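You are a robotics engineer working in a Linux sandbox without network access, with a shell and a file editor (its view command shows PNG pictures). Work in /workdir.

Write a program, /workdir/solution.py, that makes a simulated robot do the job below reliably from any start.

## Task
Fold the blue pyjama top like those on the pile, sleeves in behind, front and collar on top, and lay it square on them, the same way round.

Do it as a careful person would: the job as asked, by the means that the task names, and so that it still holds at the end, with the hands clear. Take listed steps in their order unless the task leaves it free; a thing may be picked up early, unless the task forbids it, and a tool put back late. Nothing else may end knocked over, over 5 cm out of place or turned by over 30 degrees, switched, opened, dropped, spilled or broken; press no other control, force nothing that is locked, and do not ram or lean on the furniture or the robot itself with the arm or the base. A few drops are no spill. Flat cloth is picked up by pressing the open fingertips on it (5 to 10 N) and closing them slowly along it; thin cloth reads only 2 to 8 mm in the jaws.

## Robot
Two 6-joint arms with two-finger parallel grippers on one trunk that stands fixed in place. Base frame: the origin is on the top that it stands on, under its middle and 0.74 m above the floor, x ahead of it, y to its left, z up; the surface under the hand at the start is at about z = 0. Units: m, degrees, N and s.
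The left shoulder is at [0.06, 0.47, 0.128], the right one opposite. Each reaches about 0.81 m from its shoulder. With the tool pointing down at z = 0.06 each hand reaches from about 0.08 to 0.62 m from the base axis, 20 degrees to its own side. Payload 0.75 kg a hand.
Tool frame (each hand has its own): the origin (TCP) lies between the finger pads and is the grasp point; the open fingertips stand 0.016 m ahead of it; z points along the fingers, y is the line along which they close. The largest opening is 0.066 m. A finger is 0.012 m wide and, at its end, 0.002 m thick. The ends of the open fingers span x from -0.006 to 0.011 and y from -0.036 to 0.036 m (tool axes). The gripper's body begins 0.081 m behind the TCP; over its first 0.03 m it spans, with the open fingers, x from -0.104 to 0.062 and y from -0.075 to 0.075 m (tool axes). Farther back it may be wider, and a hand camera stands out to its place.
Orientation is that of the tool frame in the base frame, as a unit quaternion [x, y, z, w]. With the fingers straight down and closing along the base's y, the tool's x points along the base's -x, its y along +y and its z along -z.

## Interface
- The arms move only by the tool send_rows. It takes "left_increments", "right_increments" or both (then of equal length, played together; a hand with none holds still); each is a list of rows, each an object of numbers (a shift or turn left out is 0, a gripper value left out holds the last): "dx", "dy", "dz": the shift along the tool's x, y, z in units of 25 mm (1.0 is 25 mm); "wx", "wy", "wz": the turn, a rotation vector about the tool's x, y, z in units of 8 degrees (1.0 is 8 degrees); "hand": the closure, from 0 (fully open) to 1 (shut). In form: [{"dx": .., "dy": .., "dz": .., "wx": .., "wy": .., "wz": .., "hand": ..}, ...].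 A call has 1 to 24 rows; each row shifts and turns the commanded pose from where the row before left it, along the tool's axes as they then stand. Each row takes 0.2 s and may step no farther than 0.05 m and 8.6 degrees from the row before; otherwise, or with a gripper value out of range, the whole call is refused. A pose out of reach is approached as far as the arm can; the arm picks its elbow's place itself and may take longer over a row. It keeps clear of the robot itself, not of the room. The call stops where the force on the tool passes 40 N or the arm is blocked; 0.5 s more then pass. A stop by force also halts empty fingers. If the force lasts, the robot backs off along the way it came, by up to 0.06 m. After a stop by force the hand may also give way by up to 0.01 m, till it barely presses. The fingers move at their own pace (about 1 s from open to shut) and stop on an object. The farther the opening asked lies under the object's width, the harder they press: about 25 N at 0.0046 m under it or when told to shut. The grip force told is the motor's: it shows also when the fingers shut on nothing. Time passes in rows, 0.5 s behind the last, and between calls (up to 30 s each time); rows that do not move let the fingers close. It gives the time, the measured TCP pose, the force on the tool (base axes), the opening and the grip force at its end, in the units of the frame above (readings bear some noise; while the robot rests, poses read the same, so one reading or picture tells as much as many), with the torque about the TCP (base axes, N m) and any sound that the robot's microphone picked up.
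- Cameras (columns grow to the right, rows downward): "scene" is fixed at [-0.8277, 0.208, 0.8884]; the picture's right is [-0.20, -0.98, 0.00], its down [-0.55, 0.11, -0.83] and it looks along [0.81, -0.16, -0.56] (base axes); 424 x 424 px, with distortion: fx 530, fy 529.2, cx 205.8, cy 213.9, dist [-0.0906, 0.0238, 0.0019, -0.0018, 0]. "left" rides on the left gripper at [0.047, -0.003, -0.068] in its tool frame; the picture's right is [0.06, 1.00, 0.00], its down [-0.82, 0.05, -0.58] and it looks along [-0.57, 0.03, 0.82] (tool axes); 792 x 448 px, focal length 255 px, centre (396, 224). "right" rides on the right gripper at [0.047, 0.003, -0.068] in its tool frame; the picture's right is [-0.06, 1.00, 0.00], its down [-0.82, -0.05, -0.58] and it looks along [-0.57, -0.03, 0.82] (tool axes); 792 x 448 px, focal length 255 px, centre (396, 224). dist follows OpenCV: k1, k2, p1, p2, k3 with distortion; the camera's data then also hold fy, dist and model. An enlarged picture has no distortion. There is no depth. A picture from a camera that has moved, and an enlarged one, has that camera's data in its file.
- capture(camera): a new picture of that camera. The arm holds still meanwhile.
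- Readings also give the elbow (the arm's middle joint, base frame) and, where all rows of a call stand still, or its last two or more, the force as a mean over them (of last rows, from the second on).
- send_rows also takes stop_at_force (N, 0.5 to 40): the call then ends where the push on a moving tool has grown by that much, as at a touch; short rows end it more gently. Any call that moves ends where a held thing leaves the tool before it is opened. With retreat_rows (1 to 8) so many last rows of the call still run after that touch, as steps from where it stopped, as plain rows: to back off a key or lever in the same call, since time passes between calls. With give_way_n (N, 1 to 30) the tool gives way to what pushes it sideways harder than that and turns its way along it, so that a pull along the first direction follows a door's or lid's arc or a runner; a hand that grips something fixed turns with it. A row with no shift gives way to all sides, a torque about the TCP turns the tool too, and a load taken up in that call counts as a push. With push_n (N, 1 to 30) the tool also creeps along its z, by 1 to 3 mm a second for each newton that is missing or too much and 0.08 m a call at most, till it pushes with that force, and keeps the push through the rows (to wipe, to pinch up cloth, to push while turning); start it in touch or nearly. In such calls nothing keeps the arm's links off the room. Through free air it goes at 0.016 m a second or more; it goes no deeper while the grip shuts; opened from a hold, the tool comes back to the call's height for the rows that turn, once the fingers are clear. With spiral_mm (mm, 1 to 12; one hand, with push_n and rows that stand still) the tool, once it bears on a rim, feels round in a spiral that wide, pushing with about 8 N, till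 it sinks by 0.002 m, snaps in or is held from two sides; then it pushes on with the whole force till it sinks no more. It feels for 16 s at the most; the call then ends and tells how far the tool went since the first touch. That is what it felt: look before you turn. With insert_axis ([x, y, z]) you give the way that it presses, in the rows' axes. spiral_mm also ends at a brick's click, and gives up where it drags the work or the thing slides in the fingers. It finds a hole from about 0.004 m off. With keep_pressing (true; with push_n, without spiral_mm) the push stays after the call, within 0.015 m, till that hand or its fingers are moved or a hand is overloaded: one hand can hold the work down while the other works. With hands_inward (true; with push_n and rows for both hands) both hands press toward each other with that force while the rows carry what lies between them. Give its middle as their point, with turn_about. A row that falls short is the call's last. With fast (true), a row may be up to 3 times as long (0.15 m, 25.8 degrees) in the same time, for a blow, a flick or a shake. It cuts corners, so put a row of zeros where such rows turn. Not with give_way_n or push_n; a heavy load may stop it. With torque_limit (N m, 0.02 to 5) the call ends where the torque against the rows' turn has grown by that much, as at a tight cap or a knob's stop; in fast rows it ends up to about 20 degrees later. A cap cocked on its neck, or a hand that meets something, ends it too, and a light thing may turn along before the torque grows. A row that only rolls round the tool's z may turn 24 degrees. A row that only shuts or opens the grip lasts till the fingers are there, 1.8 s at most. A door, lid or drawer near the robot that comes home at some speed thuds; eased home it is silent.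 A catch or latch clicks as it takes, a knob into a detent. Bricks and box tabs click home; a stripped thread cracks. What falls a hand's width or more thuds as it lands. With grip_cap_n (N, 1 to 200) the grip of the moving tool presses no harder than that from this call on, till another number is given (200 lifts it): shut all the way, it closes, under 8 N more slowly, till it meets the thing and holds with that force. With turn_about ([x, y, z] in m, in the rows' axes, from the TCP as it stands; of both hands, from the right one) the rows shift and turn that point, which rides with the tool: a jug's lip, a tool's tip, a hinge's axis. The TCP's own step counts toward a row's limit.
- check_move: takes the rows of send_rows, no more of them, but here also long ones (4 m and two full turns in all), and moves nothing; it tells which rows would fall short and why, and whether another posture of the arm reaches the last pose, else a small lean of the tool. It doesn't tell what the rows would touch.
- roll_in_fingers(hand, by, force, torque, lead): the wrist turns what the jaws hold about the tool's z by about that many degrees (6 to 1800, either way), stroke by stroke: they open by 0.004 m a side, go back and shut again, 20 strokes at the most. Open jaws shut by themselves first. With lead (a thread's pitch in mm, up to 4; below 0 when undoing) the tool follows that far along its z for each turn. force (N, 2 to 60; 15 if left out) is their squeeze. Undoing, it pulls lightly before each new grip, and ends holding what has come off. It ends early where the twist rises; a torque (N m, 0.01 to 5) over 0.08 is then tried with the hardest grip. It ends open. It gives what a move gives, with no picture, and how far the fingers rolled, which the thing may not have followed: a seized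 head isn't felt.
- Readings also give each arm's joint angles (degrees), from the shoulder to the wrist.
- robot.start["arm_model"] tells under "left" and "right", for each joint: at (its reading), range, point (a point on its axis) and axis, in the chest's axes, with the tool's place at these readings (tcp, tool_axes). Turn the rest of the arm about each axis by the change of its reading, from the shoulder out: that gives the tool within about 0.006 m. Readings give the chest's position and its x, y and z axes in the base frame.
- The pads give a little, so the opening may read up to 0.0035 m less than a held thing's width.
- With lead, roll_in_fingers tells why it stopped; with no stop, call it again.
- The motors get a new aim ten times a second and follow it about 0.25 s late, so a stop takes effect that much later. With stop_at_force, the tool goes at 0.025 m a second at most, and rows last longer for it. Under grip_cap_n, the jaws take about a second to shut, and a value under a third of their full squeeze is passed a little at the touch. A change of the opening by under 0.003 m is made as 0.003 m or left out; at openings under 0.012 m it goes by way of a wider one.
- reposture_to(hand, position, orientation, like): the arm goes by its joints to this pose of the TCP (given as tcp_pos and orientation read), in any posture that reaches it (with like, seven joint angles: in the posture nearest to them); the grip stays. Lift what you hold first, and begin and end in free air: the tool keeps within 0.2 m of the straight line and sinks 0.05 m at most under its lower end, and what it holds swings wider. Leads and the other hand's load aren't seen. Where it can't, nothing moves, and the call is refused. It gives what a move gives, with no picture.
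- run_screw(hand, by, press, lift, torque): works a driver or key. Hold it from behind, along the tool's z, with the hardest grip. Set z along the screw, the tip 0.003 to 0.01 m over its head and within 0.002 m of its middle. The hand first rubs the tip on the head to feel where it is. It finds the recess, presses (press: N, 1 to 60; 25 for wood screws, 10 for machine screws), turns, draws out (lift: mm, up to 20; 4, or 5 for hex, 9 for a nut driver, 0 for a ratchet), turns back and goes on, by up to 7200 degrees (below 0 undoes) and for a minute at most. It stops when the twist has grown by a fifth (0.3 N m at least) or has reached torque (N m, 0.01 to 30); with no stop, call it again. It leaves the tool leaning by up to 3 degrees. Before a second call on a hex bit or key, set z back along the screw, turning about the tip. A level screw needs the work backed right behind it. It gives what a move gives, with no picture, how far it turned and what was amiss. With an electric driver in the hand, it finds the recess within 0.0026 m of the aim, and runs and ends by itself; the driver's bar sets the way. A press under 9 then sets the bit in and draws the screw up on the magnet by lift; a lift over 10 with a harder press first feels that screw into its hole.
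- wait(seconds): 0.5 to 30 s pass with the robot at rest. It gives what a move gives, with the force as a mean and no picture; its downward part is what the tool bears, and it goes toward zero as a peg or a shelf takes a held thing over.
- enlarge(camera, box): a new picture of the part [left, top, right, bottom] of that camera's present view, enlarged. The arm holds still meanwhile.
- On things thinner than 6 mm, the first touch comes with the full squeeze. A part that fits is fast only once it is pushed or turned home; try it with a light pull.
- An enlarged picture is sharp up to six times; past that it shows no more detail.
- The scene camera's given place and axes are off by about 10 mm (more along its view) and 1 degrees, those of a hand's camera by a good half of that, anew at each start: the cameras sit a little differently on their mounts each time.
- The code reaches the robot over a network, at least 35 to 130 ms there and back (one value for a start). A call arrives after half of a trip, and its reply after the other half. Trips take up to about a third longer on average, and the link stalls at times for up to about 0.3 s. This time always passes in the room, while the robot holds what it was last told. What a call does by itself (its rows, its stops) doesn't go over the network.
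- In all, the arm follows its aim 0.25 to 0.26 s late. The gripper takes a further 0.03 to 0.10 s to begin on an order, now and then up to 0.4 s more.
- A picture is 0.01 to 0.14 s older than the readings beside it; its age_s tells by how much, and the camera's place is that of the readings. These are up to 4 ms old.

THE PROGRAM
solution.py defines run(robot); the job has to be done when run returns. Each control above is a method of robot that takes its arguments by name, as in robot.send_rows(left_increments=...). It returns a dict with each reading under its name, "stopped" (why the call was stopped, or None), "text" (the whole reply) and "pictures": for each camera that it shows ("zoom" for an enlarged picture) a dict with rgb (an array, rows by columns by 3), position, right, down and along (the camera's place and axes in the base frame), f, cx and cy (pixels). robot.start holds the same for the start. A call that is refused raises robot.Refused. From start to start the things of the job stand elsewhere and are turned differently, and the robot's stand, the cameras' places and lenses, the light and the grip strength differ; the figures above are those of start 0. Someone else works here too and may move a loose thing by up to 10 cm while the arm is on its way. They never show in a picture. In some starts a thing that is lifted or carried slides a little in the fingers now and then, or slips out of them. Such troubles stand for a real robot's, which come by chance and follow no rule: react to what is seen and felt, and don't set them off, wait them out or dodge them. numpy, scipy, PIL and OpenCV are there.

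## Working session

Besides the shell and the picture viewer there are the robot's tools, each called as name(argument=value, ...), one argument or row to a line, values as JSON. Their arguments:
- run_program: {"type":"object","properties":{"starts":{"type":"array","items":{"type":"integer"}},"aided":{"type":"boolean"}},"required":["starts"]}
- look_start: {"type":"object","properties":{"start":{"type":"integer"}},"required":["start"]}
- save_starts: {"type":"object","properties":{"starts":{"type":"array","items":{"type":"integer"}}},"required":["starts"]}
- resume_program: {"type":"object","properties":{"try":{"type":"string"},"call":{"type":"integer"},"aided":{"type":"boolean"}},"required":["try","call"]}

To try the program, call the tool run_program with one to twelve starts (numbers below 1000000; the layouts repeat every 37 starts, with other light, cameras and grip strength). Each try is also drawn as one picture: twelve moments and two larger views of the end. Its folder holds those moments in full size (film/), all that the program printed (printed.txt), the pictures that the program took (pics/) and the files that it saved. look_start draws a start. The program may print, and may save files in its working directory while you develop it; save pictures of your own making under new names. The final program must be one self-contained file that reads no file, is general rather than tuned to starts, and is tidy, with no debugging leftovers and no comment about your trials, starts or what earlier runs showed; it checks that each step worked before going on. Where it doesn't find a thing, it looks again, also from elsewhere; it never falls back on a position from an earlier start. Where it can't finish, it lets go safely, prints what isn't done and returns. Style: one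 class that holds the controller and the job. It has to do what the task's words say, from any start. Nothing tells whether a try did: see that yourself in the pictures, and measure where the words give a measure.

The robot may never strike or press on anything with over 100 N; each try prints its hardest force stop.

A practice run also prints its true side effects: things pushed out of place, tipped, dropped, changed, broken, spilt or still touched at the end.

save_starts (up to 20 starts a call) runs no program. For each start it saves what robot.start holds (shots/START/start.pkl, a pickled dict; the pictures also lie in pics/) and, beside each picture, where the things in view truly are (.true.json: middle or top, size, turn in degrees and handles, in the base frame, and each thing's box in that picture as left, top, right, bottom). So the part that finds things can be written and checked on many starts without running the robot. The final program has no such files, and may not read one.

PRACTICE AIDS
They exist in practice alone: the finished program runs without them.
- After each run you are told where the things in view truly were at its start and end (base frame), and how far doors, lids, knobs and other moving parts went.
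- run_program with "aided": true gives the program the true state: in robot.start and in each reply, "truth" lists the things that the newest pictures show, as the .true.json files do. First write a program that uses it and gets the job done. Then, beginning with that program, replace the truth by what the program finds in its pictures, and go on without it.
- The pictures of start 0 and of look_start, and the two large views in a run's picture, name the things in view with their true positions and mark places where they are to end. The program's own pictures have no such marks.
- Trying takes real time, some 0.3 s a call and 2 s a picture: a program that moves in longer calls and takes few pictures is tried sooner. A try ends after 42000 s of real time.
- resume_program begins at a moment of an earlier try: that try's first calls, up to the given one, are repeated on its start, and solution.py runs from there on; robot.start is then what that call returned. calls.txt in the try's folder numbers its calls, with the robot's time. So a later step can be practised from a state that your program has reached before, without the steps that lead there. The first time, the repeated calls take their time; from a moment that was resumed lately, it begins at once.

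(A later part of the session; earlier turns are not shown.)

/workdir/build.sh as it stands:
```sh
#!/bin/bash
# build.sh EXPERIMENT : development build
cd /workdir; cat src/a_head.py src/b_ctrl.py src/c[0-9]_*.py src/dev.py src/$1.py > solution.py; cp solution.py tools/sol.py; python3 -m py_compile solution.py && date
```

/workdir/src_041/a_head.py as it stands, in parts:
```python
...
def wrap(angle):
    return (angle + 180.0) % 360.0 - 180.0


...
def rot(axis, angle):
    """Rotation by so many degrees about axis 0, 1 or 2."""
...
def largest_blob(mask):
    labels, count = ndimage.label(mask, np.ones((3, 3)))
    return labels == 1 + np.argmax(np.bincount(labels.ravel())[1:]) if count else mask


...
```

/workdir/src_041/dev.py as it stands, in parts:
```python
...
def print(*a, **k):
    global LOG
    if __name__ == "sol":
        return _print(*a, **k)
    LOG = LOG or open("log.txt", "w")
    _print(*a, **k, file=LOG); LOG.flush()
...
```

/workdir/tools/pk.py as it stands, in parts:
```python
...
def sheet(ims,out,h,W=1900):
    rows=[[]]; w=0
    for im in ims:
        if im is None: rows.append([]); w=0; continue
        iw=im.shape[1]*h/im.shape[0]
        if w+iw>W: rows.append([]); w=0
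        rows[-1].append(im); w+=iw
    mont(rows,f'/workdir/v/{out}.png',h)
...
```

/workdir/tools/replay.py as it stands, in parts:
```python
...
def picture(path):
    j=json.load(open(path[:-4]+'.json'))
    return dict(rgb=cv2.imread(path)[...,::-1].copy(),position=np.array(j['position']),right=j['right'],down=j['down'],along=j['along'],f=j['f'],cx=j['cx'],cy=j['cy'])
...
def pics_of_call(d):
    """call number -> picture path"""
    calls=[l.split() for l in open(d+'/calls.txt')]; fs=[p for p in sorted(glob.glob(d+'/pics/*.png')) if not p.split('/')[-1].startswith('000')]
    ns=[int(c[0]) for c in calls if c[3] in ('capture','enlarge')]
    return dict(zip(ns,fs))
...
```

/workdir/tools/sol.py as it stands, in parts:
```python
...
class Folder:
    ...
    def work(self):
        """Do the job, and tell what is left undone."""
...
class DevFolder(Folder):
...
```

```bash
cd /workdir && cat > tools/rerun.py <<'E'
"""rerun.py RUN start: feeds a FINAL-build try's pictures to the dev build (tools/sol.py) on the kinematic stand-in.
Writes the dev log and pictures to runs/RUN_startS/re/ (needs save_starts of that start)."""
import sys,os; sys.path.insert(0,'/workdir/tools')
from fake import *; from replay import picture,pics_of_call
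from sol import *
run,k=sys.argv[1],int(sys.argv[2]); d=f'/workdir/runs/{run}_start{k}'; os.makedirs(d+'/re',exist_ok=True)
class Feed(Fake):
    def __init__(s,k):
        super().__init__(k); s.q=list(pics_of_call(d).items()); s.start['truth']=[]; s.st['truth']=[]
    def nxt(s,name):
        if not s.q: raise SystemExit('pictures used up')
        n,f=s.q.pop(0)
        if name not in f.split('/')[-1]: raise SystemExit(f'diverged at call {n}: wanted {name}, have {f}')
        spy.n=n-1; return dict(s.st,pictures={name:picture(f)})
    def capture(s,camera): return s.nxt(camera)
    def enlarge(s,camera,box): return s.nxt('zoom')
r=Feed(k); os.chdir(d+'/re'); log=open('log.txt','w'); sol.print=lambda *a,**kw:(log.write(' '.join(map(str,a))+'\n'),log.flush())
f=sol.DevFolder(r); spy=f.robot; f.scene=f.both=f.finish=lambda *a,**k:None; f.fake_number=k
f.work()
E
./build.sh e16 >/dev/null; for s in 1060 1058; do (python3 tools/rerun.py 041 $s 2>&1 | tail -3) & done; wait; for s in 1060 1058; do echo == $s; grep -v "carry\|press\|tips" runs/041_start$s/re/log.txt | cut -c1-130 | sed 's/pink.*//' ; done
```

```text
== 1060
   #1 send_rows ['fast']: 
   #2 capture ['camera']: 
   #4 capture ['camera']: 
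   #6 send_rows ['fast']: 
   #7 send_rows ['fast']: 
   #8 wait ['seconds']: 
   #9 capture ['camera']: 
   #11 send_rows ['fast']: 
   #12 wait ['seconds']: 
   #13 capture ['camera']: 
   #15 send_rows ['fast']: 
   #16 wait ['seconds']: 
   #17 capture ['camera']: 
   #19 send_rows ['fast']: 
   #20 wait ['seconds']: 
   #21 capture ['camera']: 
   #23 send_rows ['fast']: 
   #24 wait ['seconds']: 
   #25 capture ['camera']: 
   #27 send_rows ['fast']: 
   #28 wait ['seconds']: 
   #29 capture ['camera']: 
   #31 send_rows ['fast']: 
   #32 wait ['seconds']: 
   #33 capture ['camera']: 
   #35 send_rows ['fast']: 
   #36 wait ['seconds']: 
   #37 capture ['camera']: 
   #39 send_rows ['fast']: 
   #40 wait ['seconds']: 
   #41 capture ['camera']: 
   #43 send_rows ['fast']: 
   #44 wait ['seconds']: 
   #45 capture ['camera']: 
   #47 send_rows ['fast']: 
   #48 send_rows ['fast']: 
   #49 wait ['seconds']: 
   #50 capture ['camera']: 
   #52 send_rows ['fast']: 
   #53 wait ['seconds']: 
   #54 capture ['camera']: 
   #56 send_rows ['fast']: 
   #57 wait ['seconds']: 
   #58 capture ['camera']: 
   #60 send_rows ['fast']: 
   #61 wait ['seconds']: 
   #62 capture ['camera']: 
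   #64 send_rows ['fast']: 
   #65 wait ['seconds']: 
   #66 capture ['camera']: 
   #68 send_rows ['fast']: 
   #69 wait ['seconds']: 
   #70 capture ['camera']: 
   #72 send_rows ['fast']: 
   #73 wait ['seconds']: 
   #74 capture ['camera']: 
[cal] #75 t=44.1 wall=4 | l [ 0.402 -0.087  0.166] e[ 2. -1. -1.] F[0.5, -0.9, 0.7] g66.0 | r [ 0.328 -0.519  0.365] e[-2. -0.  5.
misses [0.06 0.06 0.06 0.07 0.05 0.05 0.06 0.05 0.05 0.06 0.04 0.05 0.09 0.04] pile [   0.254   -0.259 -110.81 ] true [0. 0. 0.] h
   #76 send_rows ['fast']: 
   #77 wait ['seconds']: 
   #78 capture ['camera']: 
   #79 capture ['camera']: 
   #80 send_rows ['fast']: 
   #81 wait ['seconds']: 
   #82 capture ['camera']: 
   #83 capture ['camera']: 
[top] #83 t=48.5 wall=5 | l [0.302 0.404 0.346] e[-1.  1.  1.] F[0.5, -0.9, 0.7] g66.0 | r [ 0.303 -0.087  0.35 ] e[ 1.  2. -2.] F
   #84 send_rows ['fast']: 
   #85 wait ['seconds']: 
   #86 capture ['camera']: 
   t=51.2 seen [   0.258   -0.256 -114.81 ] 
   #87 send_rows ['fast']: 
   #88 send_rows []: 
   #89 send_rows []: 
   #90 send_rows []: 
push [  1.     0.     0.06 170.  ] right expect [   0.312   -0.281 -114.81 ]
   #91 send_rows ['fast']: 
   #92 wait ['seconds']: 
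   #93 capture ['camera']: 
   t=60.7 seen [   0.304   -0.278 -116.81 ] 
   #94 send_rows ['fast']: 
   #95 send_rows []: 
   #96 send_rows []: 
   #97 send_rows []: 
push [  2.     3.5    0.03 160.  ] right expect [   0.316   -0.251 -110.794]
   #98 send_rows ['fast']: 
   #99 wait ['seconds']: 
   #100 capture ['camera']: 
   t=69.6 seen [   0.314   -0.252 -104.794] 
   #101 send_rows ['fast']: 
   #102 send_rows []: 
   #103 send_rows []: 
   #104 send_rows []: 
push [  0.      6.5     0.075 136.   ] right expect [  0.313  -0.326 -76.862]
   #105 send_rows ['fast']: 
   #106 wait ['seconds']: 
   #107 capture ['camera']: 
   t=78.5 seen [  0.308  -0.328 -82.862] 
   #108 send_rows ['fast']: 
   #109 send_rows []: 
   #110 send_rows []: 
   #111 send_rows []: 
push [  2.     6.5    0.18 170.  ] right expect [  0.197  -0.199 -15.826]
   #112 send_rows ['fast']: 
   #113 wait ['seconds']: 
   #114 capture ['camera']: 
   t=90.60000000000001 seen [  0.2    -0.2   -19.826] 
   #115 send_rows ['fast']: 
   #116 send_rows []: 
   #117 send_rows []: 
   #118 send_rows []: 
push [ 0.    6.5   0.06 32.  ] right expect [ 0.259 -0.209  2.519]
   #119 send_rows ['fast']: 
   #120 wait ['seconds']: 
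   #121 capture ['camera']: 
   t=100.70000000000002 seen [ 0.258 -0.21   0.519] 
SLID True goal [ 0.273 -0.205  0.   ] seen [ 0.258 -0.21   0.519] true [0. 0. 0.]
   #122 send_rows ['fast']: 
   #123 send_rows ['fast']: 
   #124 wait ['seconds']: 
   #125 capture ['camera']: 
   #127 send_rows ['fast']: 
   #128 wait ['seconds']: 
   #129 capture ['camera']: 
   #131 send_rows ['fast']: 
   #132 wait ['seconds']: 
   #133 capture ['camera']: 
   #135 send_rows ['fast']: 
   #136 wait ['seconds']: 
   #137 capture ['camera']: 
   #139 send_rows ['fast']: 
   #140 wait ['seconds']: 
   #141 capture ['camera']: 
   #143 send_rows ['fast']: 
   #144 wait ['seconds']: 
   #145 capture ['camera']: 
   #147 send_rows ['fast']: 
   #148 wait ['seconds']: 
   #149 capture ['camera']: 
   #151 send_rows ['fast']: 
   #152 send_rows ['fast']: 
   #153 wait ['seconds']: 
   #154 capture ['camera']: 
   #156 send_rows ['fast']: 
   #157 wait ['seconds']: 
   #158 capture ['camera']: 
   #160 send_rows ['fast']: 
   #161 wait ['seconds']: 
   #162 capture ['camera']: 
   #164 send_rows ['fast']: 
   #165 wait ['seconds']: 
   #166 capture ['camera']: 
   #168 send_rows ['fast']: 
   #169 wait ['seconds']: 
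   #170 capture ['camera']: 
   #172 send_rows ['fast']: 
   #173 wait ['seconds']: 
   #174 capture ['camera']: 
   #176 send_rows ['fast']: 
   #177 wait ['seconds']: 
   #178 capture ['camera']: 
[cal] #179 t=134.90000000000003 wall=20 | l [0.146 0.257 0.395] e[-3.  1. -0.] F[0.5, -0.9, 0.7] g66.0 | r [ 0.327 -0.52   0.36 ] 
misses [0.09 0.11 0.06 0.06 0.07 0.06 0.05 0.07 0.07 0.06 0.04 0.03] pile [ 0.26  -0.211  2.123] true [0. 0. 0.] home [   0.254   
   #180 send_rows ['fast']: 
   #181 wait ['seconds']: 
   #182 capture ['camera']: 
   #183 capture ['camera']: 
   #184 send_rows ['fast']: 
   #185 wait ['seconds']: 
   #186 capture ['camera']: 
   #187 capture ['camera']: 
[heap] #187 t=139.50000000000003 wall=21 | l [0.201 0.403 0.345] e[-2.  2. -0.] F[0.5, -0.9, 0.7] g66.0 | r [ 0.201 -0.03   0.313]
   #188 send_rows ['fast']: 
   #189 send_rows []: 
   #190 send_rows []: 
   #191 send_rows ['push_n']: 
[pinch True] #191 t=146.50000000000003 wall=22 | l [0.119 0.175 0.015] e[-1.  6.  2.] F[0.5, -0.9, 0.7] g4.0 | r [ 0.242 -0.021  0
   #192 send_rows []: 
   #193 send_rows []: 
   #194 send_rows []: 
   #195 send_rows []: 
   #196 send_rows []: 
   #197 send_rows []: 
[stretch True] #197 t=154.10000000000005 wall=22 | l [0.32  0.465 0.429] e[-0.  3.  9.] F[0.5, -0.9, 0.7] g4.0 | r [ 0.319 -0.24  
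   #198 send_rows []: 
   #199 send_rows []: 
   #200 send_rows []: 
   #201 send_rows []: 
   #202 send_rows ['fast']: 
   #203 wait ['seconds']: 
   #204 capture ['camera']: 
   #205 capture ['camera']: 
   #206 send_rows ['fast']: 
   #207 wait ['seconds']: 
   #208 capture ['camera']: 
   #209 capture ['camera']: 
[L] #209 t=166.10000000000005 wall=22 | l [0.302 0.44  0.351] e[-1.  2.  5.] F[0.5, -0.9, 0.7] g66.0 | r [ 0.304 -0.083  0.361] e[
TOP {'origin': [0.264, 0.168], 'axes': [[0.999, -0.04], [0.04, 0.999]], 'length': 0.234, 'star': 0.061}
   #210 send_rows ['fast']: 
   #211 send_rows []: 
   #212 send_rows []: 
   #213 send_rows ['push_n']: 
[pinch True] #213 t=172.30000000000007 wall=22 | l [0.398 0.261 0.016] e[-3.  2.  1.] F[0.5, -0.9, 0.7] g4.0 | r [0.406 0.08  0.01
   #214 send_rows []: 
   #215 send_rows []: 
   #216 send_rows []: 
   #217 send_rows ['fast']: 
   #218 wait ['seconds']: 
   #219 capture ['camera']: 
   #220 capture ['camera']: 
   #221 send_rows ['fast']: 
   #222 wait ['seconds']: 
   #223 capture ['camera']: 
   #224 capture ['camera']: 
[A] #224 t=181.90000000000006 wall=23 | l [0.302 0.439 0.352] e[-1.  1.  5.] F[0.5, -0.9, 0.7] g66.0 | r [ 0.304 -0.084  0.361] e[
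TOP {'origin': [0.306, 0.169], 'axes': [[0.999, -0.04], [0.04, 0.999]], 'length': 0.192, 'star': 0.092}
   #225 send_rows ['fast']: 
   #226 wait ['seconds']: 
   #227 capture ['camera']: 
spot [ 0.26  -0.21   2.098] [0. 0. 0.]
   #229 send_rows ['fast']: 
   #230 send_rows ['fast']: 
   #231 send_rows []: 
   #232 send_rows []: 
   #233 send_rows ['push_n']: 
[pinch True] #233 t=195.40000000000006 wall=27 | l [0.476 0.077 0.009] e[-3.  2. -2.] F[0.5, -0.9, 0.7] g4.0 | r [0.319 0.068 0.01
   #234 send_rows []: 
   #235 send_rows []: 
   #236 wait ['seconds']: 
   #237 send_rows []: 
   #238 send_rows []: 
   #239 send_rows []: 
   #240 send_rows []: 
   #241 send_rows []: 
   #242 send_rows []: 
   #243 send_rows []: 
FOLD True
   #244 send_rows ['fast']: 
   #245 wait ['seconds']: 
   #246 capture ['camera']: 
[outline] #246 t=221.50000000000006 wall=27 | l [0.327 0.52  0.369] e[-2. -0.  7.] F[0.5, -0.9, 0.7] g66.0 | r [ 0.145 -0.328  0.3
   sides [(-60, 103, 95), (64, 101, 87), (-30, 109, 95), (-52, 112, 96)] pile [0. 0. 0.] seen [ 0.26  -0.21   2.098]
TUCK [ 3.    -0.052  0.112  0.096  0.058]
   #247 send_rows ['fast']: 
   #248 send_rows []: 
   #249 send_rows []: 
   #250 send_rows []: 
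   #251 send_rows []: 
   #252 send_rows []: 
   #253 send_rows []: 
   #254 send_rows []: 
   #255 send_rows []: 
   #256 send_rows []: 
[tucked] #256 t=232.30000000000007 wall=27 | l [0.327 0.52  0.369] e[-2. -0.  7.] F[0.5, -0.9, 0.7] g66.0 | r [ 0.211 -0.36   0.15
   #257 send_rows ['fast']: 
   #258 wait ['seconds']: 
   #259 capture ['camera']: 
[outline] #259 t=234.40000000000006 wall=27 | l [0.33  0.52  0.367] e[-0.  0.  5.] F[0.5, -0.9, 0.7] g66.0 | r [ 0.146 -0.327  0.3
   sides [(-52, 102, 95), (62, 99, 88), (-28, 109, 93), (-18, 99, 94)] pile [0. 0. 0.] seen [ 0.26  -0.21   2.098]
   #260 send_rows ['fast']: 
   #261 send_rows ['fast']: 
   #262 send_rows []: 
   #263 send_rows []: 
   #264 send_rows []: 
push [  0.    -6.5    0.09 170.  ] right expect [  0.346  -0.233 -31.42 ]
   #265 send_rows ['fast']: 
   #266 wait ['seconds']: 
   #267 capture ['camera']: 
   t=246.10000000000005 seen [  0.342  -0.234 -23.42 ] 
   #268 send_rows ['fast']: 
   #269 send_rows []: 
   #270 send_rows []: 
   #271 send_rows []: 
push [ 2.   -6.5   0.12 32.  ] right expect [  0.26   -0.15  -68.111]
   #272 send_rows ['fast']: 
   #273 wait ['seconds']: 
   #274 capture ['camera']: 
   t=258.20000000000005 seen [  0.26   -0.158 -60.111] 
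   #275 send_rows ['fast']: 
   #276 send_rows []: 
   #277 send_rows []: 
   #278 send_rows []: 
push [  2.     -6.5     0.015 170.   ] right expect [  0.253  -0.145 -65.697]
   #279 send_rows ['fast']: 
   #280 wait ['seconds']: 
   #281 capture ['camera']: 
   t=266.70000000000005 seen [  0.258  -0.15  -61.697] 
   #282 send_rows ['fast']: 
   #283 send_rows []: 
   #284 send_rows []: 
   #285 send_rows []: 
push [  2.     3.5    0.06 170.  ] right expect [  0.224  -0.101 -49.665]
   #286 send_rows ['fast']: 
   #287 wait ['seconds']: 
   #288 capture ['camera']: 
   t=275.6 seen [  0.234  -0.1   -39.665] 
   #289 send_rows ['fast']: 
   #290 send_rows []: 
   #291 send_rows []: 
   #292 send_rows []: 
push [  2.     0.     0.03 170.  ] right expect [  0.211  -0.081 -39.665]
   #293 send_rows ['fast']: 
   #294 wait ['seconds']: 
   #295 capture ['camera']: 
   t=283.90000000000003 seen [  0.216  -0.086 -27.665] 
   #296 send_rows ['fast']: 
   #297 send_rows []: 
   #298 send_rows []: 
   #299 send_rows []: 
push [  1.     -6.5     0.015 170.   ] right expect [  0.224  -0.073 -33.251]
   #300 send_rows ['fast']: 
   #301 wait ['seconds']: 
   #302 capture ['camera']: 
   t=292.8 seen [  0.216  -0.086 -29.251] 
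   #303 send_rows ['fast']: 
   #304 send_rows []: 
   #305 send_rows []: 
   #306 send_rows []: 
push [ 3.     0.     0.045 85.   ] left expect [  0.194  -0.125 -29.251]
   #307 send_rows ['fast']: 
   #308 wait ['seconds']: 
   #309 capture ['camera']: 
   t=301.90000000000003 seen [  0.198  -0.122 -23.251] 
   #310 send_rows ['fast']: 
   #311 send_rows []: 
   #312 send_rows []: 
   #313 send_rows []: 
push [ 1.    -6.5    0.045 34.   ] right expect [  0.222  -0.084 -40.01 ]
   #314 send_rows ['fast']: 
   #315 wait ['seconds']: 
   #316 capture ['camera']: 
   t=312.6 seen [  0.214  -0.096 -32.01 ] 
   #317 send_rows ['fast']: 
   #318 send_rows []: 
   #319 send_rows []: 
   #320 send_rows []: 
push [  1.     -6.5     0.075 162.   ] right expect [  0.267  -0.044 -59.942]
   #321 send_rows ['fast']: 
   #322 wait ['seconds']: 
   #323 capture ['camera']: 
   t=322.09999999999997 seen [  0.258  -0.05  -51.942] 
   #324 send_rows ['fast']: 
   #325 send_rows []: 
   #326 send_rows []: 
   #327 send_rows []: 
push [ 3.    3.5   0.06 85.  ] left expect [  0.215  -0.092 -39.91 ]
   #328 send_rows ['fast']: 
   #329 wait ['seconds']: 
   #330 capture ['camera']: 
   t=331.5999999999999 seen [  0.22   -0.094 -33.91 ] 
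   #331 send_rows ['fast']: 
   #332 send_rows []: 
   #333 send_rows []: 
   #334 send_rows []: 
push [  2.     -6.5     0.015 170.   ] right expect [  0.208  -0.085 -39.496]
   #335 send_rows ['fast']: 
   #336 wait ['seconds']: 
   #337 capture ['camera']: 
   t=340.69999999999993 seen [  0.212  -0.094 -33.496] 
   #338 send_rows ['fast']: 
   #339 send_rows []: 
   #340 send_rows []: 
   #341 send_rows []: 
push [  1.     -6.5     0.015 170.   ] right expect [  0.221  -0.082 -39.082]
   #342 send_rows ['fast']: 
   #343 wait ['seconds']: 
   #344 capture ['camera']: 
   t=349.5999999999999 seen [  0.212  -0.094 -35.082] 
SLID False goal [   0.254   -0.258 -110.725] seen [  0.212  -0.094 -35.082] true [0. 0. 0.]
The pile is not back in its place.
   #345 send_rows ['fast']: 
== 1058
   #1 send_rows ['fast']: 
   #2 capture ['camera']: 
   #4 capture ['camera']: 
   #6 send_rows ['fast']: 
   #7 send_rows ['fast']: 
   #8 wait ['seconds']: 
   #9 capture ['camera']: 
   #11 send_rows ['fast']: 
   #12 wait ['seconds']: 
   #13 capture ['camera']: 
   #15 send_rows ['fast']: 
   #16 wait ['seconds']: 
   #17 capture ['camera']: 
   #19 send_rows ['fast']: 
   #20 wait ['seconds']: 
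   #21 capture ['camera']: 
   #23 send_rows ['fast']: 
   #24 wait ['seconds']: 
   #25 capture ['camera']: 
   #27 send_rows ['fast']: 
   #28 wait ['seconds']: 
   #29 capture ['camera']: 
   #31 send_rows ['fast']: 
   #32 wait ['seconds']: 
   #33 capture ['camera']: 
   #35 send_rows ['fast']: 
   #36 send_rows ['fast']: 
   #37 wait ['seconds']: 
   #38 capture ['camera']: 
   #40 send_rows ['fast']: 
   #41 wait ['seconds']: 
   #42 capture ['camera']: 
   #44 send_rows ['fast']: 
   #45 wait ['seconds']: 
   #46 capture ['camera']: 
   #48 send_rows ['fast']: 
   #49 wait ['seconds']: 
   #50 capture ['camera']: 
   #52 send_rows ['fast']: 
   #53 wait ['seconds']: 
   #54 capture ['camera']: 
   #56 send_rows ['fast']: 
   #57 wait ['seconds']: 
   #58 capture ['camera']: 
   #60 send_rows ['fast']: 
   #61 wait ['seconds']: 
   #62 capture ['camera']: 
[cal] #63 t=35.99999999999999 wall=3 | l [0.324 0.531 0.358] e[-3.  1. -0.] F[-0.5, -0.3, 0.4] g66.0 | r [ 0.29  -0.419  0.393] e[
misses [0.09 0.15 0.22 0.15 0.1  0.16 0.12 0.09 0.12 0.09 0.06 0.09 0.1 ] pile [  0.162   0.221 109.652] true [0. 0. 0.] home [  0
   #64 send_rows ['fast']: 
   #65 wait ['seconds']: 
   #66 capture ['camera']: 
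   #67 capture ['camera']: 
   #68 send_rows ['fast']: 
   #69 wait ['seconds']: 
   #70 capture ['camera']: 
   #71 capture ['camera']: 
[top] #71 t=40.599999999999994 wall=4 | l [0.304 0.243 0.342] e[-0.  2.  0.] F[-0.5, -0.3, 0.4] g66.0 | r [ 0.304 -0.169  0.34 ] e
   #72 send_rows ['fast']: 
   #73 wait ['seconds']: 
   #74 capture ['camera']: 
   t=43.3 seen [  0.164   0.216 103.652] 
   #75 send_rows ['fast']: 
   #76 send_rows []: 
   #77 send_rows []: 
   #78 send_rows []: 
push [ 3.    3.5   0.18 81.  ] left expect [  0.315   0.309 139.748]
   #79 send_rows ['fast']: 
   #80 wait ['seconds']: 
   #81 capture ['camera']: 
   t=56.0 seen [  0.31    0.308 141.748] 
   #82 send_rows ['fast']: 
   #83 send_rows []: 
   #84 send_rows []: 
   #85 send_rows []: 
push [ 1.     6.5    0.105 16.   ] left expect [  0.277   0.21  180.852]
   #86 send_rows ['fast']: 
   #87 wait ['seconds']: 
   #88 capture ['camera']: 
   t=67.1 seen [  0.266   0.212 172.852] 
SLID True goal [  0.257   0.205 180.   ] seen [  0.266   0.212 172.852] true [0. 0. 0.]
   #89 send_rows ['fast']: 
   #90 send_rows ['fast']: 
   #91 wait ['seconds']: 
   #92 capture ['camera']: 
   #94 send_rows ['fast']: 
   #95 wait ['seconds']: 
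   #96 capture ['camera']: 
   #98 send_rows ['fast']: 
   #99 wait ['seconds']: 
   #100 capture ['camera']: 
   #102 send_rows ['fast']: 
   #103 wait ['seconds']: 
   #104 capture ['camera']: 
   #106 send_rows ['fast']: 
   #107 wait ['seconds']: 
   #108 capture ['camera']: 
   #110 send_rows ['fast']: 
   #111 wait ['seconds']: 
   #112 capture ['camera']: 
   #114 send_rows ['fast']: 
   #115 wait ['seconds']: 
   #116 capture ['camera']: 
   #118 send_rows ['fast']: 
   #119 wait ['seconds']: 
   #120 capture ['camera']: 
   #122 send_rows ['fast']: 
   #123 wait ['seconds']: 
   #124 capture ['camera']: 
   #126 send_rows ['fast']: 
   #127 wait ['seconds']: 
   #128 capture ['camera']: 
   #130 send_rows ['fast']: 
   #131 send_rows ['fast']: 
   #132 wait ['seconds']: 
   #133 capture ['camera']: 
   #135 send_rows ['fast']: 
   #136 wait ['seconds']: 
   #137 capture ['camera']: 
   #139 send_rows ['fast']: 
   #140 wait ['seconds']: 
   #141 capture ['camera']: 
   #143 send_rows ['fast']: 
   #144 wait ['seconds']: 
   #145 capture ['camera']: 
   #147 send_rows ['fast']: 
   #148 wait ['seconds']: 
   #149 capture ['camera']: 
   #151 send_rows ['fast']: 
   #152 wait ['seconds']: 
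   #153 capture ['camera']: 
   #155 send_rows ['fast']: 
   #156 wait ['seconds']: 
   #157 capture ['camera']: 
[cal] #158 t=108.59999999999998 wall=17 | l [0.327 0.522 0.36 ] e[-2.  1.  0.] F[-0.5, -0.3, 0.4] g66.0 | r [0.205 0.119 0.23 ] e[
misses [0.08 0.09 0.08 0.08 0.06 0.13 0.06 0.08 0.07 0.05 0.09 0.07 0.06 0.06 0.07] pile [  0.265   0.212 175.005] true [0. 0. 0.]
   #159 send_rows ['fast']: 
   #160 wait ['seconds']: 
   #161 capture ['camera']: 
   #162 capture ['camera']: 
   #163 send_rows ['fast']: 
   #164 wait ['seconds']: 
   #165 capture ['camera']: 
   #166 capture ['camera']: 
[heap] #166 t=113.79999999999997 wall=19 | l [0.205 0.221 0.343] e[-0.  3.  1.] F[-0.5, -0.3, 0.4] g66.0 | r [ 0.204 -0.189  0.341
   #167 send_rows ['fast']: 
   #168 send_rows []: 
   #169 send_rows []: 
   #170 send_rows ['push_n']: 
[pinch True] #170 t=119.79999999999997 wall=19 | l [0.133 0.009 0.013] e[-2.  6. -1.] F[-0.5, -0.3, 0.4] g4.0 | r [ 0.174 -0.215  
   #171 send_rows []: 
   #172 send_rows []: 
   #173 send_rows []: 
   #174 send_rows []: 
   #175 send_rows []: 
   #176 send_rows []: 
[stretch True] #176 t=127.39999999999996 wall=19 | l [0.317 0.238 0.433] e[-3.  6. 13.] F[-0.5, -0.3, 0.4] g4.0 | r [ 0.32  -0.466
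   #177 send_rows []: 
   #178 send_rows []: 
   #179 send_rows []: 
   #180 send_rows []: 
   #181 send_rows ['fast']: 
   #182 wait ['seconds']: 
   #183 capture ['camera']: 
   #184 capture ['camera']: 
   #185 send_rows ['fast']: 
   #186 wait ['seconds']: 
   #187 capture ['camera']: 
   #188 capture ['camera']: 
[L] #188 t=139.59999999999997 wall=19 | l [0.303 0.211 0.348] e[-1.  4.  5.] F[-0.5, -0.3, 0.4] g66.0 | r [ 0.304 -0.207  0.346] e
TOP {'origin': [0.398, -0.168], 'axes': [[-1.0, 0.029], [-0.029, -1.0]], 'length': 0.232, 'star': 0.062}
   #189 send_rows ['fast']: 
   #190 send_rows []: 
   #191 send_rows []: 
   #192 send_rows ['push_n']: 
[pinch True] #192 t=146.2 wall=20 | l [ 0.258 -0.077  0.016] e[-2.  4. -2.] F[-0.5, -0.3, 0.4] g4.0 | r [ 0.261 -0.256  0.016] e[-
   #193 send_rows []: 
   #194 send_rows []: 
   #195 send_rows []: 
   #196 send_rows ['fast']: 
   #197 wait ['seconds']: 
   #198 capture ['camera']: 
   #199 capture ['camera']: 
   #200 send_rows ['fast']: 
   #201 wait ['seconds']: 
   #202 capture ['camera']: 
   #203 capture ['camera']: 
[A] #203 t=155.39999999999998 wall=20 | l [0.303 0.21  0.348] e[-1.  4.  5.] F[-0.5, -0.3, 0.4] g66.0 | r [ 0.304 -0.205  0.347] e
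TOP {'origin': [0.362, -0.17], 'axes': [[-1.0, 0.018], [-0.018, -1.0]], 'length': 0.202, 'star': 0.089}
   #204 send_rows ['fast']: 
   #205 wait ['seconds']: 
   #206 capture ['camera']: 
spot [  0.265   0.211 175.246] [0. 0. 0.]
   #208 send_rows ['fast']: 
   #209 send_rows []: 
   #210 send_rows []: 
   #211 send_rows ['push_n']: 
[pinch True] #211 t=165.69999999999996 wall=24 | l [ 0.337 -0.068  0.013] e[-2.  2. -2.] F[-0.5, -0.3, 0.4] g4.0 | r [ 0.188 -0.07
   #212 send_rows []: 
   #213 send_rows []: 
   #214 wait ['seconds']: 
   #215 send_rows []: 
   #216 send_rows []: 
   #217 send_rows []: 
   #218 send_rows []: 
   #219 send_rows []: 
   #220 send_rows []: 
   #221 send_rows []: 
FOLD True
   #222 send_rows ['fast']: 
   #223 wait ['seconds']: 
   #228 capture ['camera']: 
[outline] #228 t=193.39999999999998 wall=24 | l [0.153 0.33  0.385] e[-3.  3.  9.] F[-0.5, -0.3, 0.4] g66.0 | r [ 0.324 -0.521  0.
   sides [(2, 103, 99), (2, 113, 94), (-14, 122, 117), (-84, 120, 104)] pile [0. 0. 0.] seen [  0.265   0.211 175.246]
TUCK [ 3.    -0.084  0.12   0.104  0.058]
   #229 send_rows ['fast']: 
   #230 send_rows []: 
   #231 send_rows []: 
   #232 send_rows []: 
   #233 send_rows []: 
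   #234 send_rows []: 
   #235 send_rows []: 
   #236 send_rows []: 
   #237 send_rows []: 
   #238 send_rows []: 
[tucked] #238 t=204.20000000000002 wall=24 | l [0.365 0.363 0.155] e[1. 1. 9.] F[-0.5, -0.3, 0.4] g4.0 | r [ 0.324 -0.521  0.366] 
   #239 send_rows ['fast']: 
   #240 wait ['seconds']: 
   #241 capture ['camera']: 
[outline] #241 t=206.50000000000003 wall=24 | l [0.154 0.329 0.382] e[-2.  2.  7.] F[-0.5, -0.3, 0.4] g66.0 | r [ 0.328 -0.52   0.
   sides [(2, 103, 99), (2, 113, 94), (-12, 121, 116), (-78, 109, 101)] pile [0. 0. 0.] seen [  0.265   0.211 175.246]
TUCK [1.    0.002 0.113 0.094 0.058]
   #242 send_rows ['fast']: 
   #243 send_rows []: 
   #244 send_rows []: 
   #245 send_rows []: 
   #246 send_rows []: 
   #247 send_rows []: 
   #248 send_rows []: 
   #249 send_rows []: 
   #250 send_rows []: 
   #251 send_rows []: 
[tucked] #251 t=217.30000000000007 wall=24 | l [0.249 0.061 0.158] e[-2. -1.  8.] F[-0.5, -0.3, 0.4] g4.0 | r [ 0.328 -0.52   0.36
   #252 send_rows ['fast']: 
   #253 wait ['seconds']: 
   #254 capture ['camera']: 
[outline] #254 t=219.60000000000008 wall=25 | l [0.156 0.327 0.374] e[-1.  1.  1.] F[-0.5, -0.3, 0.4] g66.0 | r [ 0.329 -0.52   0.
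   sides [(6, 103, 99), (-4, 113, 94), (-12, 120, 116), (-78, 109, 101)] pile [0. 0. 0.] seen [  0.265   0.211 175.246]
TUCK [ 1.    -0.016  0.113  0.094  0.062]
   #255 send_rows ['fast']: 
   #256 send_rows []: 
   #257 send_rows []: 
   #258 send_rows []: 
   #259 send_rows []: 
   #260 send_rows []: 
   #261 send_rows []: 
   #262 send_rows []: 
   #263 send_rows []: 
   #264 send_rows []: 
[tucked] #264 t=230.20000000000013 wall=25 | l [0.231 0.062 0.159] e[-2. -2.  5.] F[-0.5, -0.3, 0.4] g4.0 | r [ 0.329 -0.52   0.36
   #265 send_rows ['fast']: 
   #266 wait ['seconds']: 
   #267 capture ['camera']: 
[outline] #267 t=232.50000000000014 wall=25 | l [0.156 0.327 0.374] e[-1.  1.  1.] F[-0.5, -0.3, 0.4] g66.0 | r [ 0.329 -0.52   0.
   sides [(4, 103, 99), (-4, 113, 94), (-10, 120, 116), (-78, 109, 101)] pile [0. 0. 0.] seen [  0.265   0.211 175.246]
The blue top does not lie neatly on the pile.
   #268 send_rows ['fast']: 
   #269 send_rows ['fast']: 
   #270 send_rows []: 
   #271 send_rows []: 
   #272 send_rows []: 
push [ 3.    -3.5    0.135 68.   ] left expect [  0.307   0.338 148.174]
   #273 send_rows ['fast']: 
   #274 wait ['seconds']: 
   #275 capture ['camera']: 
   t=245.00000000000014 seen [  0.314   0.346 156.174] 
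   #276 send_rows ['fast']: 
   #277 send_rows []: 
   #278 send_rows []: 
   #279 send_rows []: 
push [ 1.    -6.5    0.045 85.   ] left expect [  0.29    0.308 139.415]
   #280 send_rows ['fast']: 
   #281 wait ['seconds']: 
   #282 capture ['camera']: 
   t=253.90000000000012 seen [  0.292   0.318 147.415] 
   #283 send_rows ['fast']: 
   #284 send_rows []: 
   #285 send_rows []: 
   #286 send_rows []: 
push [ 1.   -6.5   0.03 85.  ] left expect [  0.273   0.294 136.242]
   #287 send_rows ['fast']: 
   #288 wait ['seconds']: 
   #289 capture ['camera']: 
   t=262.2000000000001 seen [  0.28    0.302 146.242] 
   #290 send_rows ['fast']: 
   #291 send_rows []: 
   #292 send_rows []: 
   #293 send_rows []: 
push [ 1.   -3.5   0.15 85.  ] left expect [  0.168   0.204 116.162]
   #294 send_rows ['fast']: 
   #295 wait ['seconds']: 
   #296 capture ['camera']: 
   t=272.9000000000001 seen [  0.182   0.204 126.162] 
   #297 send_rows ['fast']: 
   #298 send_rows []: 
   #299 send_rows []: 
   #300 send_rows []: 
push [ 1.    -6.5    0.015 85.   ] left expect [  0.169   0.196 120.576]
   #301 send_rows ['fast']: 
   #302 wait ['seconds']: 
   #303 capture ['camera']: 
   t=280.80000000000007 seen [  0.176   0.202 126.576] 
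   #304 send_rows ['fast']: 
   #305 send_rows []: 
   #306 send_rows []: 
   #307 send_rows []: 
push [ 3.   -3.5   0.09 81.  ] left expect [  0.255   0.243 108.528]
   #308 send_rows ['fast']: 
   #309 wait ['seconds']: 
   #310 capture ['camera']: 
   t=291.50000000000006 seen [  0.262   0.258 114.528] 
   #311 send_rows ['fast']: 
   #312 send_rows []: 
   #313 send_rows []: 
   #314 send_rows []: 
push [ 1.     0.     0.105 85.   ] left expect [  0.166   0.214 114.528]
   #315 send_rows ['fast']: 
   #316 wait ['seconds']: 
   #317 capture ['camera']: 
   t=302.00000000000006 seen [  0.182   0.216 122.528] 
   #318 send_rows ['fast']: 
   #319 send_rows []: 
   #320 send_rows []: 
   #321 send_rows []: 
push [ 1.    -6.5    0.015 85.   ] left expect [  0.169   0.209 116.941]
   #322 send_rows ['fast']: 
   #323 wait ['seconds']: 
   #324 capture ['camera']: 
   t=309.9000000000001 seen [  0.178   0.216 120.941] 
   #325 send_rows ['fast']: 
   #326 send_rows []: 
   #327 send_rows []: 
   #328 send_rows []: 
push [ 1.    -6.5    0.015 85.   ] left expect [  0.165   0.209 115.355]
   #329 send_rows ['fast']: 
   #330 wait ['seconds']: 
   #331 capture ['camera']: 
   t=318.0000000000001 seen [  0.174   0.214 119.355] 
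   #332 send_rows ['fast']: 
   #333 send_rows []: 
   #334 send_rows []: 
   #335 send_rows []: 
push [  0.     -6.5     0.015 238.   ] left expect [  0.167   0.227 113.769]
   #336 send_rows ['fast']: 
   #337 wait ['seconds']: 
   #338 capture ['camera']: 
   t=325.7000000000001 seen [  0.164   0.23  119.769] 
   #339 send_rows ['fast']: 
   #340 send_rows []: 
   #341 send_rows []: 
   #342 send_rows []: 
push [ 1.   -6.5   0.06 85.  ] left expect [ 0.107  0.211 97.423]
   #343 send_rows ['fast']: 
   #344 wait ['seconds']: 
   #345 capture ['camera']: 
   t=335.80000000000007 seen [  0.122   0.212 111.423] 
   #346 send_rows ['fast']: 
   #347 send_rows []: 
   #348 send_rows []: 
   #349 send_rows []: 
push [ 3.     0.     0.045 85.   ] left expect [  0.164   0.228 111.423]
   #350 send_rows ['fast']: 
   #351 wait ['seconds']: 
   #352 capture ['camera']: 
   t=345.70000000000005 seen [  0.16    0.23  119.423] 
SLID True goal [  0.163   0.221 109.595] seen [  0.16    0.23  119.423] true [0. 0. 0.]
   #353 send_rows ['fast']: 
```

```bash
cd /workdir && sed -i 's/sol.print=lambda \*a,\*\*kw:(log.write/sol.print=lambda *a,**kw:str(a[0]).startswith("   #") or (log.write/' tools/rerun.py && cat > tools/pd.py <<'E'
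"""pd.py RUNS: pushes as commanded and as they truly went."""
import sys,re,glob,numpy as np; sys.path.insert(0,'/workdir/tools'); from sol import rot,wrap,direction
num=lambda s:np.array([float(v) for v in s.split()])
def load(runs):
    R=[]
    for run in runs:
        for f in sorted(glob.glob(f'/workdir/runs/{run}_start*/log.txt')):
            seen=true=push=None; blue=0
            for l in open(f):
                if l.startswith('FOLD True'): blue=1
                m=re.match(r'push \[(.*?)\] (\w+) expect \[(.*?)\]',l)
                if m: push=(num(m[1]),m[2],num(m[3]))
                m=re.search(r'outline|sides .* pile \[(.*?)\] seen \[(.*?)\]',l)
                if m and m[1]: true,seen=num(m[1]),num(m[2])
                m=re.search(r'seen \[(.*?)\] pink \[(.*?)\] green \[(.*?)\]',l)
                if m:
                    s,t,g=num(m[1]),num(m[2]),num(m[3])
                    if push is not None and true is not None and t.any():
                        R.append(dict(f=f.split('/')[-2],blue=blue,side=push[0][0],curve=push[0][1],length=push[0][2],hand=push[1],expect=push[2],seen0=seen,true0=true,seen=s,true=t,green=g))
                    seen,true,push=s,t,None
    return R
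if __name__=='__main__':
    R=load(sys.argv[1:]); print(len(R))
    for blue in (0,1):
        for c in (0,3.5,6.5):
            for lo,hi in ((0,.02),(.02,.05),(.05,.1),(.1,.16),(.16,.3)):
                rows=[]
                for r in R:
                    if r['blue']==blue and abs(r['curve'])==c and lo<r['length']<=hi:
                        sg=np.sign(r['curve']) or 1; A=rot(2,r['expect'][2]+90*r['side'])[:2,:2]
                        e=r['expect']-r['seen0']; t=r['true']-r['true0']; s=r['seen']-r['seen0']
                        rows.append([*((t-e)[:2]@A*[1000,1000*sg]),sg*wrap(t[2]-e[2]),*((s-e)[:2]@A*[1000,1000*sg]),sg*wrap(s[2]-e[2]),sg*wrap(e[2])])
                if rows: print('blue',blue,'curve',c,'len',lo,hi,'n',len(rows),'true-exp',np.median(rows,0)[:3].round(),'sd',np.std(rows,0)[:3].round(),'seen-exp',np.median(rows,0)[3:6].round(),'sd',np.std(rows,0)[3:6].round(),'turn',np.mean(rows,0)[6].round())
E
python3 tools/pd.py 022 024 025 027 028
```

```text
313
blue 0 curve 0 len 0 0.02 n 5 true-exp [-2. -1.  1.] sd [2. 1. 2.] seen-exp [-3. -1.  2.] sd [2. 1. 2.] turn 0.0
blue 0 curve 0 len 0.02 0.05 n 7 true-exp [-5. -0.  1.] sd [2. 1. 2.] seen-exp [-7.  2.  2.] sd [6. 2. 1.] turn 0.0
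blue 0 curve 0 len 0.05 0.1 n 6 true-exp [-6. -0.  2.] sd [4. 2. 2.] seen-exp [-9.  1.  2.] sd [5. 2. 1.] turn 0.0
blue 0 curve 0 len 0.1 0.16 n 8 true-exp [-3. -4. -4.] sd [3. 3. 2.] seen-exp [-4. -7. -2.] sd [2. 3. 1.] turn 0.0
blue 0 curve 0 len 0.16 0.3 n 10 true-exp [-6. -3.  2.] sd [2. 4. 5.] seen-exp [-9. -2.  3.] sd [2. 3. 4.] turn 0.0
blue 0 curve 3.5 len 0 0.02 n 6 true-exp [-13.  -0.  -3.] sd [2. 0. 0.] seen-exp [-12.  -0.  -3.] sd [3. 3. 1.] turn 3.0
blue 0 curve 3.5 len 0.02 0.05 n 20 true-exp [-9. -1. -3.] sd [5. 2. 5.] seen-exp [-10.  -1.  -4.] sd [5. 2. 5.] turn 7.0
blue 0 curve 3.5 len 0.05 0.1 n 10 true-exp [-4. -1. -1.] sd [4. 2. 3.] seen-exp [-3. -1.  0.] sd [6. 3. 3.] turn 15.0
blue 0 curve 3.5 len 0.1 0.16 n 24 true-exp [-3. -3. -3.] sd [4. 3. 3.] seen-exp [-3. -1. -2.] sd [5. 5. 3.] turn 25.0
blue 0 curve 3.5 len 0.16 0.3 n 13 true-exp [-4. -2.  1.] sd [5. 4. 5.] seen-exp [ 0. -2.  0.] sd [5. 3. 4.] turn 41.0
blue 0 curve 6.5 len 0 0.02 n 10 true-exp [-4.  0. -2.] sd [6. 1. 2.] seen-exp [-4.  1. -2.] sd [6. 2. 2.] turn 6.0
blue 0 curve 6.5 len 0.02 0.05 n 16 true-exp [-4. -1. -2.] sd [4. 2. 3.] seen-exp [-8.  1. -3.] sd [4. 2. 4.] turn 14.0
blue 0 curve 6.5 len 0.05 0.1 n 31 true-exp [-4. -3. -2.] sd [5. 7. 3.] seen-exp [-6. -3. -2.] sd [6. 8. 4.] turn 31.0
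blue 0 curve 6.5 len 0.1 0.16 n 44 true-exp [-5. -4. -5.] sd [4. 7. 5.] seen-exp [-6. -5. -4.] sd [5. 6. 5.] turn 45.0
blue 0 curve 6.5 len 0.16 0.3 n 27 true-exp [ -8. -10.  -4.] sd [5. 3. 2.] seen-exp [-6. -3. -6.] sd [5. 3. 4.] turn 78.0
blue 1 curve 0 len 0.02 0.05 n 3 true-exp [-15.   0.   4.] sd [3. 8. 0.] seen-exp [-15.   1.   4.] sd [7. 4. 1.] turn 1.0
blue 1 curve 0 len 0.05 0.1 n 3 true-exp [-6.  5.  3.] sd [8. 3. 4.] seen-exp [-7.  4.  4.] sd [10.  4.  5.] turn 0.0
blue 1 curve 0 len 0.1 0.16 n 1 true-exp [-14.   5.  10.] sd [0. 0. 0.] seen-exp [-24.   4.   8.] sd [0. 0. 0.] turn 0.0
blue 1 curve 0 len 0.16 0.3 n 2 true-exp [-5.  5.  5.] sd [8. 1. 4.] seen-exp [-5. -1.  6.] sd [9. 1. 4.] turn 0.0
blue 1 curve 3.5 len 0 0.02 n 8 true-exp [-14.   1.  -3.] sd [8. 0. 1.] seen-exp [-14.   0.  -2.] sd [8. 3. 1.] turn 3.0
blue 1 curve 3.5 len 0.02 0.05 n 5 true-exp [-26.   1.  -5.] sd [7. 1. 0.] seen-exp [-24.   2.  -6.] sd [6. 2. 2.] turn 7.0
blue 1 curve 3.5 len 0.05 0.1 n 5 true-exp [-6. -4. -1.] sd [ 6. 12.  7.] seen-exp [-7.  3. -4.] sd [ 8. 12.  5.] turn 13.0
blue 1 curve 3.5 len 0.1 0.16 n 4 true-exp [-8.  8.  1.] sd [13.  8.  2.] seen-exp [-12.  10.   1.] sd [11.  8.  4.] turn 27.0
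blue 1 curve 3.5 len 0.16 0.3 n 3 true-exp [-9.  7.  2.] sd [14.  5.  2.] seen-exp [-5. 13.  2.] sd [12.  2.  4.] turn 42.0
blue 1 curve 6.5 len 0 0.02 n 13 true-exp [-13.   1.  -6.] sd [9. 1. 2.] seen-exp [-13.   1.  -4.] sd [8. 2. 3.] turn 6.0
blue 1 curve 6.5 len 0.02 0.05 n 8 true-exp [ 8. -1. -4.] sd [8. 2. 3.] seen-exp [ 2. -1. -4.] sd [6. 4. 3.] turn 15.0
blue 1 curve 6.5 len 0.05 0.1 n 6 true-exp [-7. -4. -4.] sd [9. 4. 1.] seen-exp [-3.  1. -6.] sd [6. 8. 2.] turn 25.0
blue 1 curve 6.5 len 0.1 0.16 n 10 true-exp [ 4. -2. -8.] sd [11.  9.  4.] seen-exp [ 3. -5. -7.] sd [13.  9.  3.] turn 45.0
blue 1 curve 6.5 len 0.16 0.3 n 5 true-exp [ 0. -5. -8.] sd [11. 13.  2.] seen-exp [ 1. -2. -8.] sd [14. 12.  4.] turn 66.0
```

```bash
cd /workdir && cat > /tmp/z.py <<'E'
import sys; sys.path.insert(0,'/workdir/tools')
from replay import *; from pk import sheet
P=pics_of_call('/workdir/runs/041_start1058'); ims=[]
for n in (228,267,296,310,317,331,338,345,352):
    im=cv2.imread(P[n]); b=im.astype(int); m=(b[...,0]-b[...,2]>40); ys,xs=np.nonzero(sol.largest_blob(m)); cx,cy=int(xs.mean()),int(ys.mean()); r=int(max(np.ptp(xs),np.ptp(ys))*0.7)
    c=cv2.resize(cv2.getRectSubPix(im,(2*r,2*r),(cx,cy)),(400,400),interpolation=cv2.INTER_CUBIC); cv2.putText(c,str(n),(5,30),0,1,(0,0,255),2); ims.append(c)
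sheet(ims,'n',370)
E
python3 /tmp/z.py
```

```text
(no output)
```

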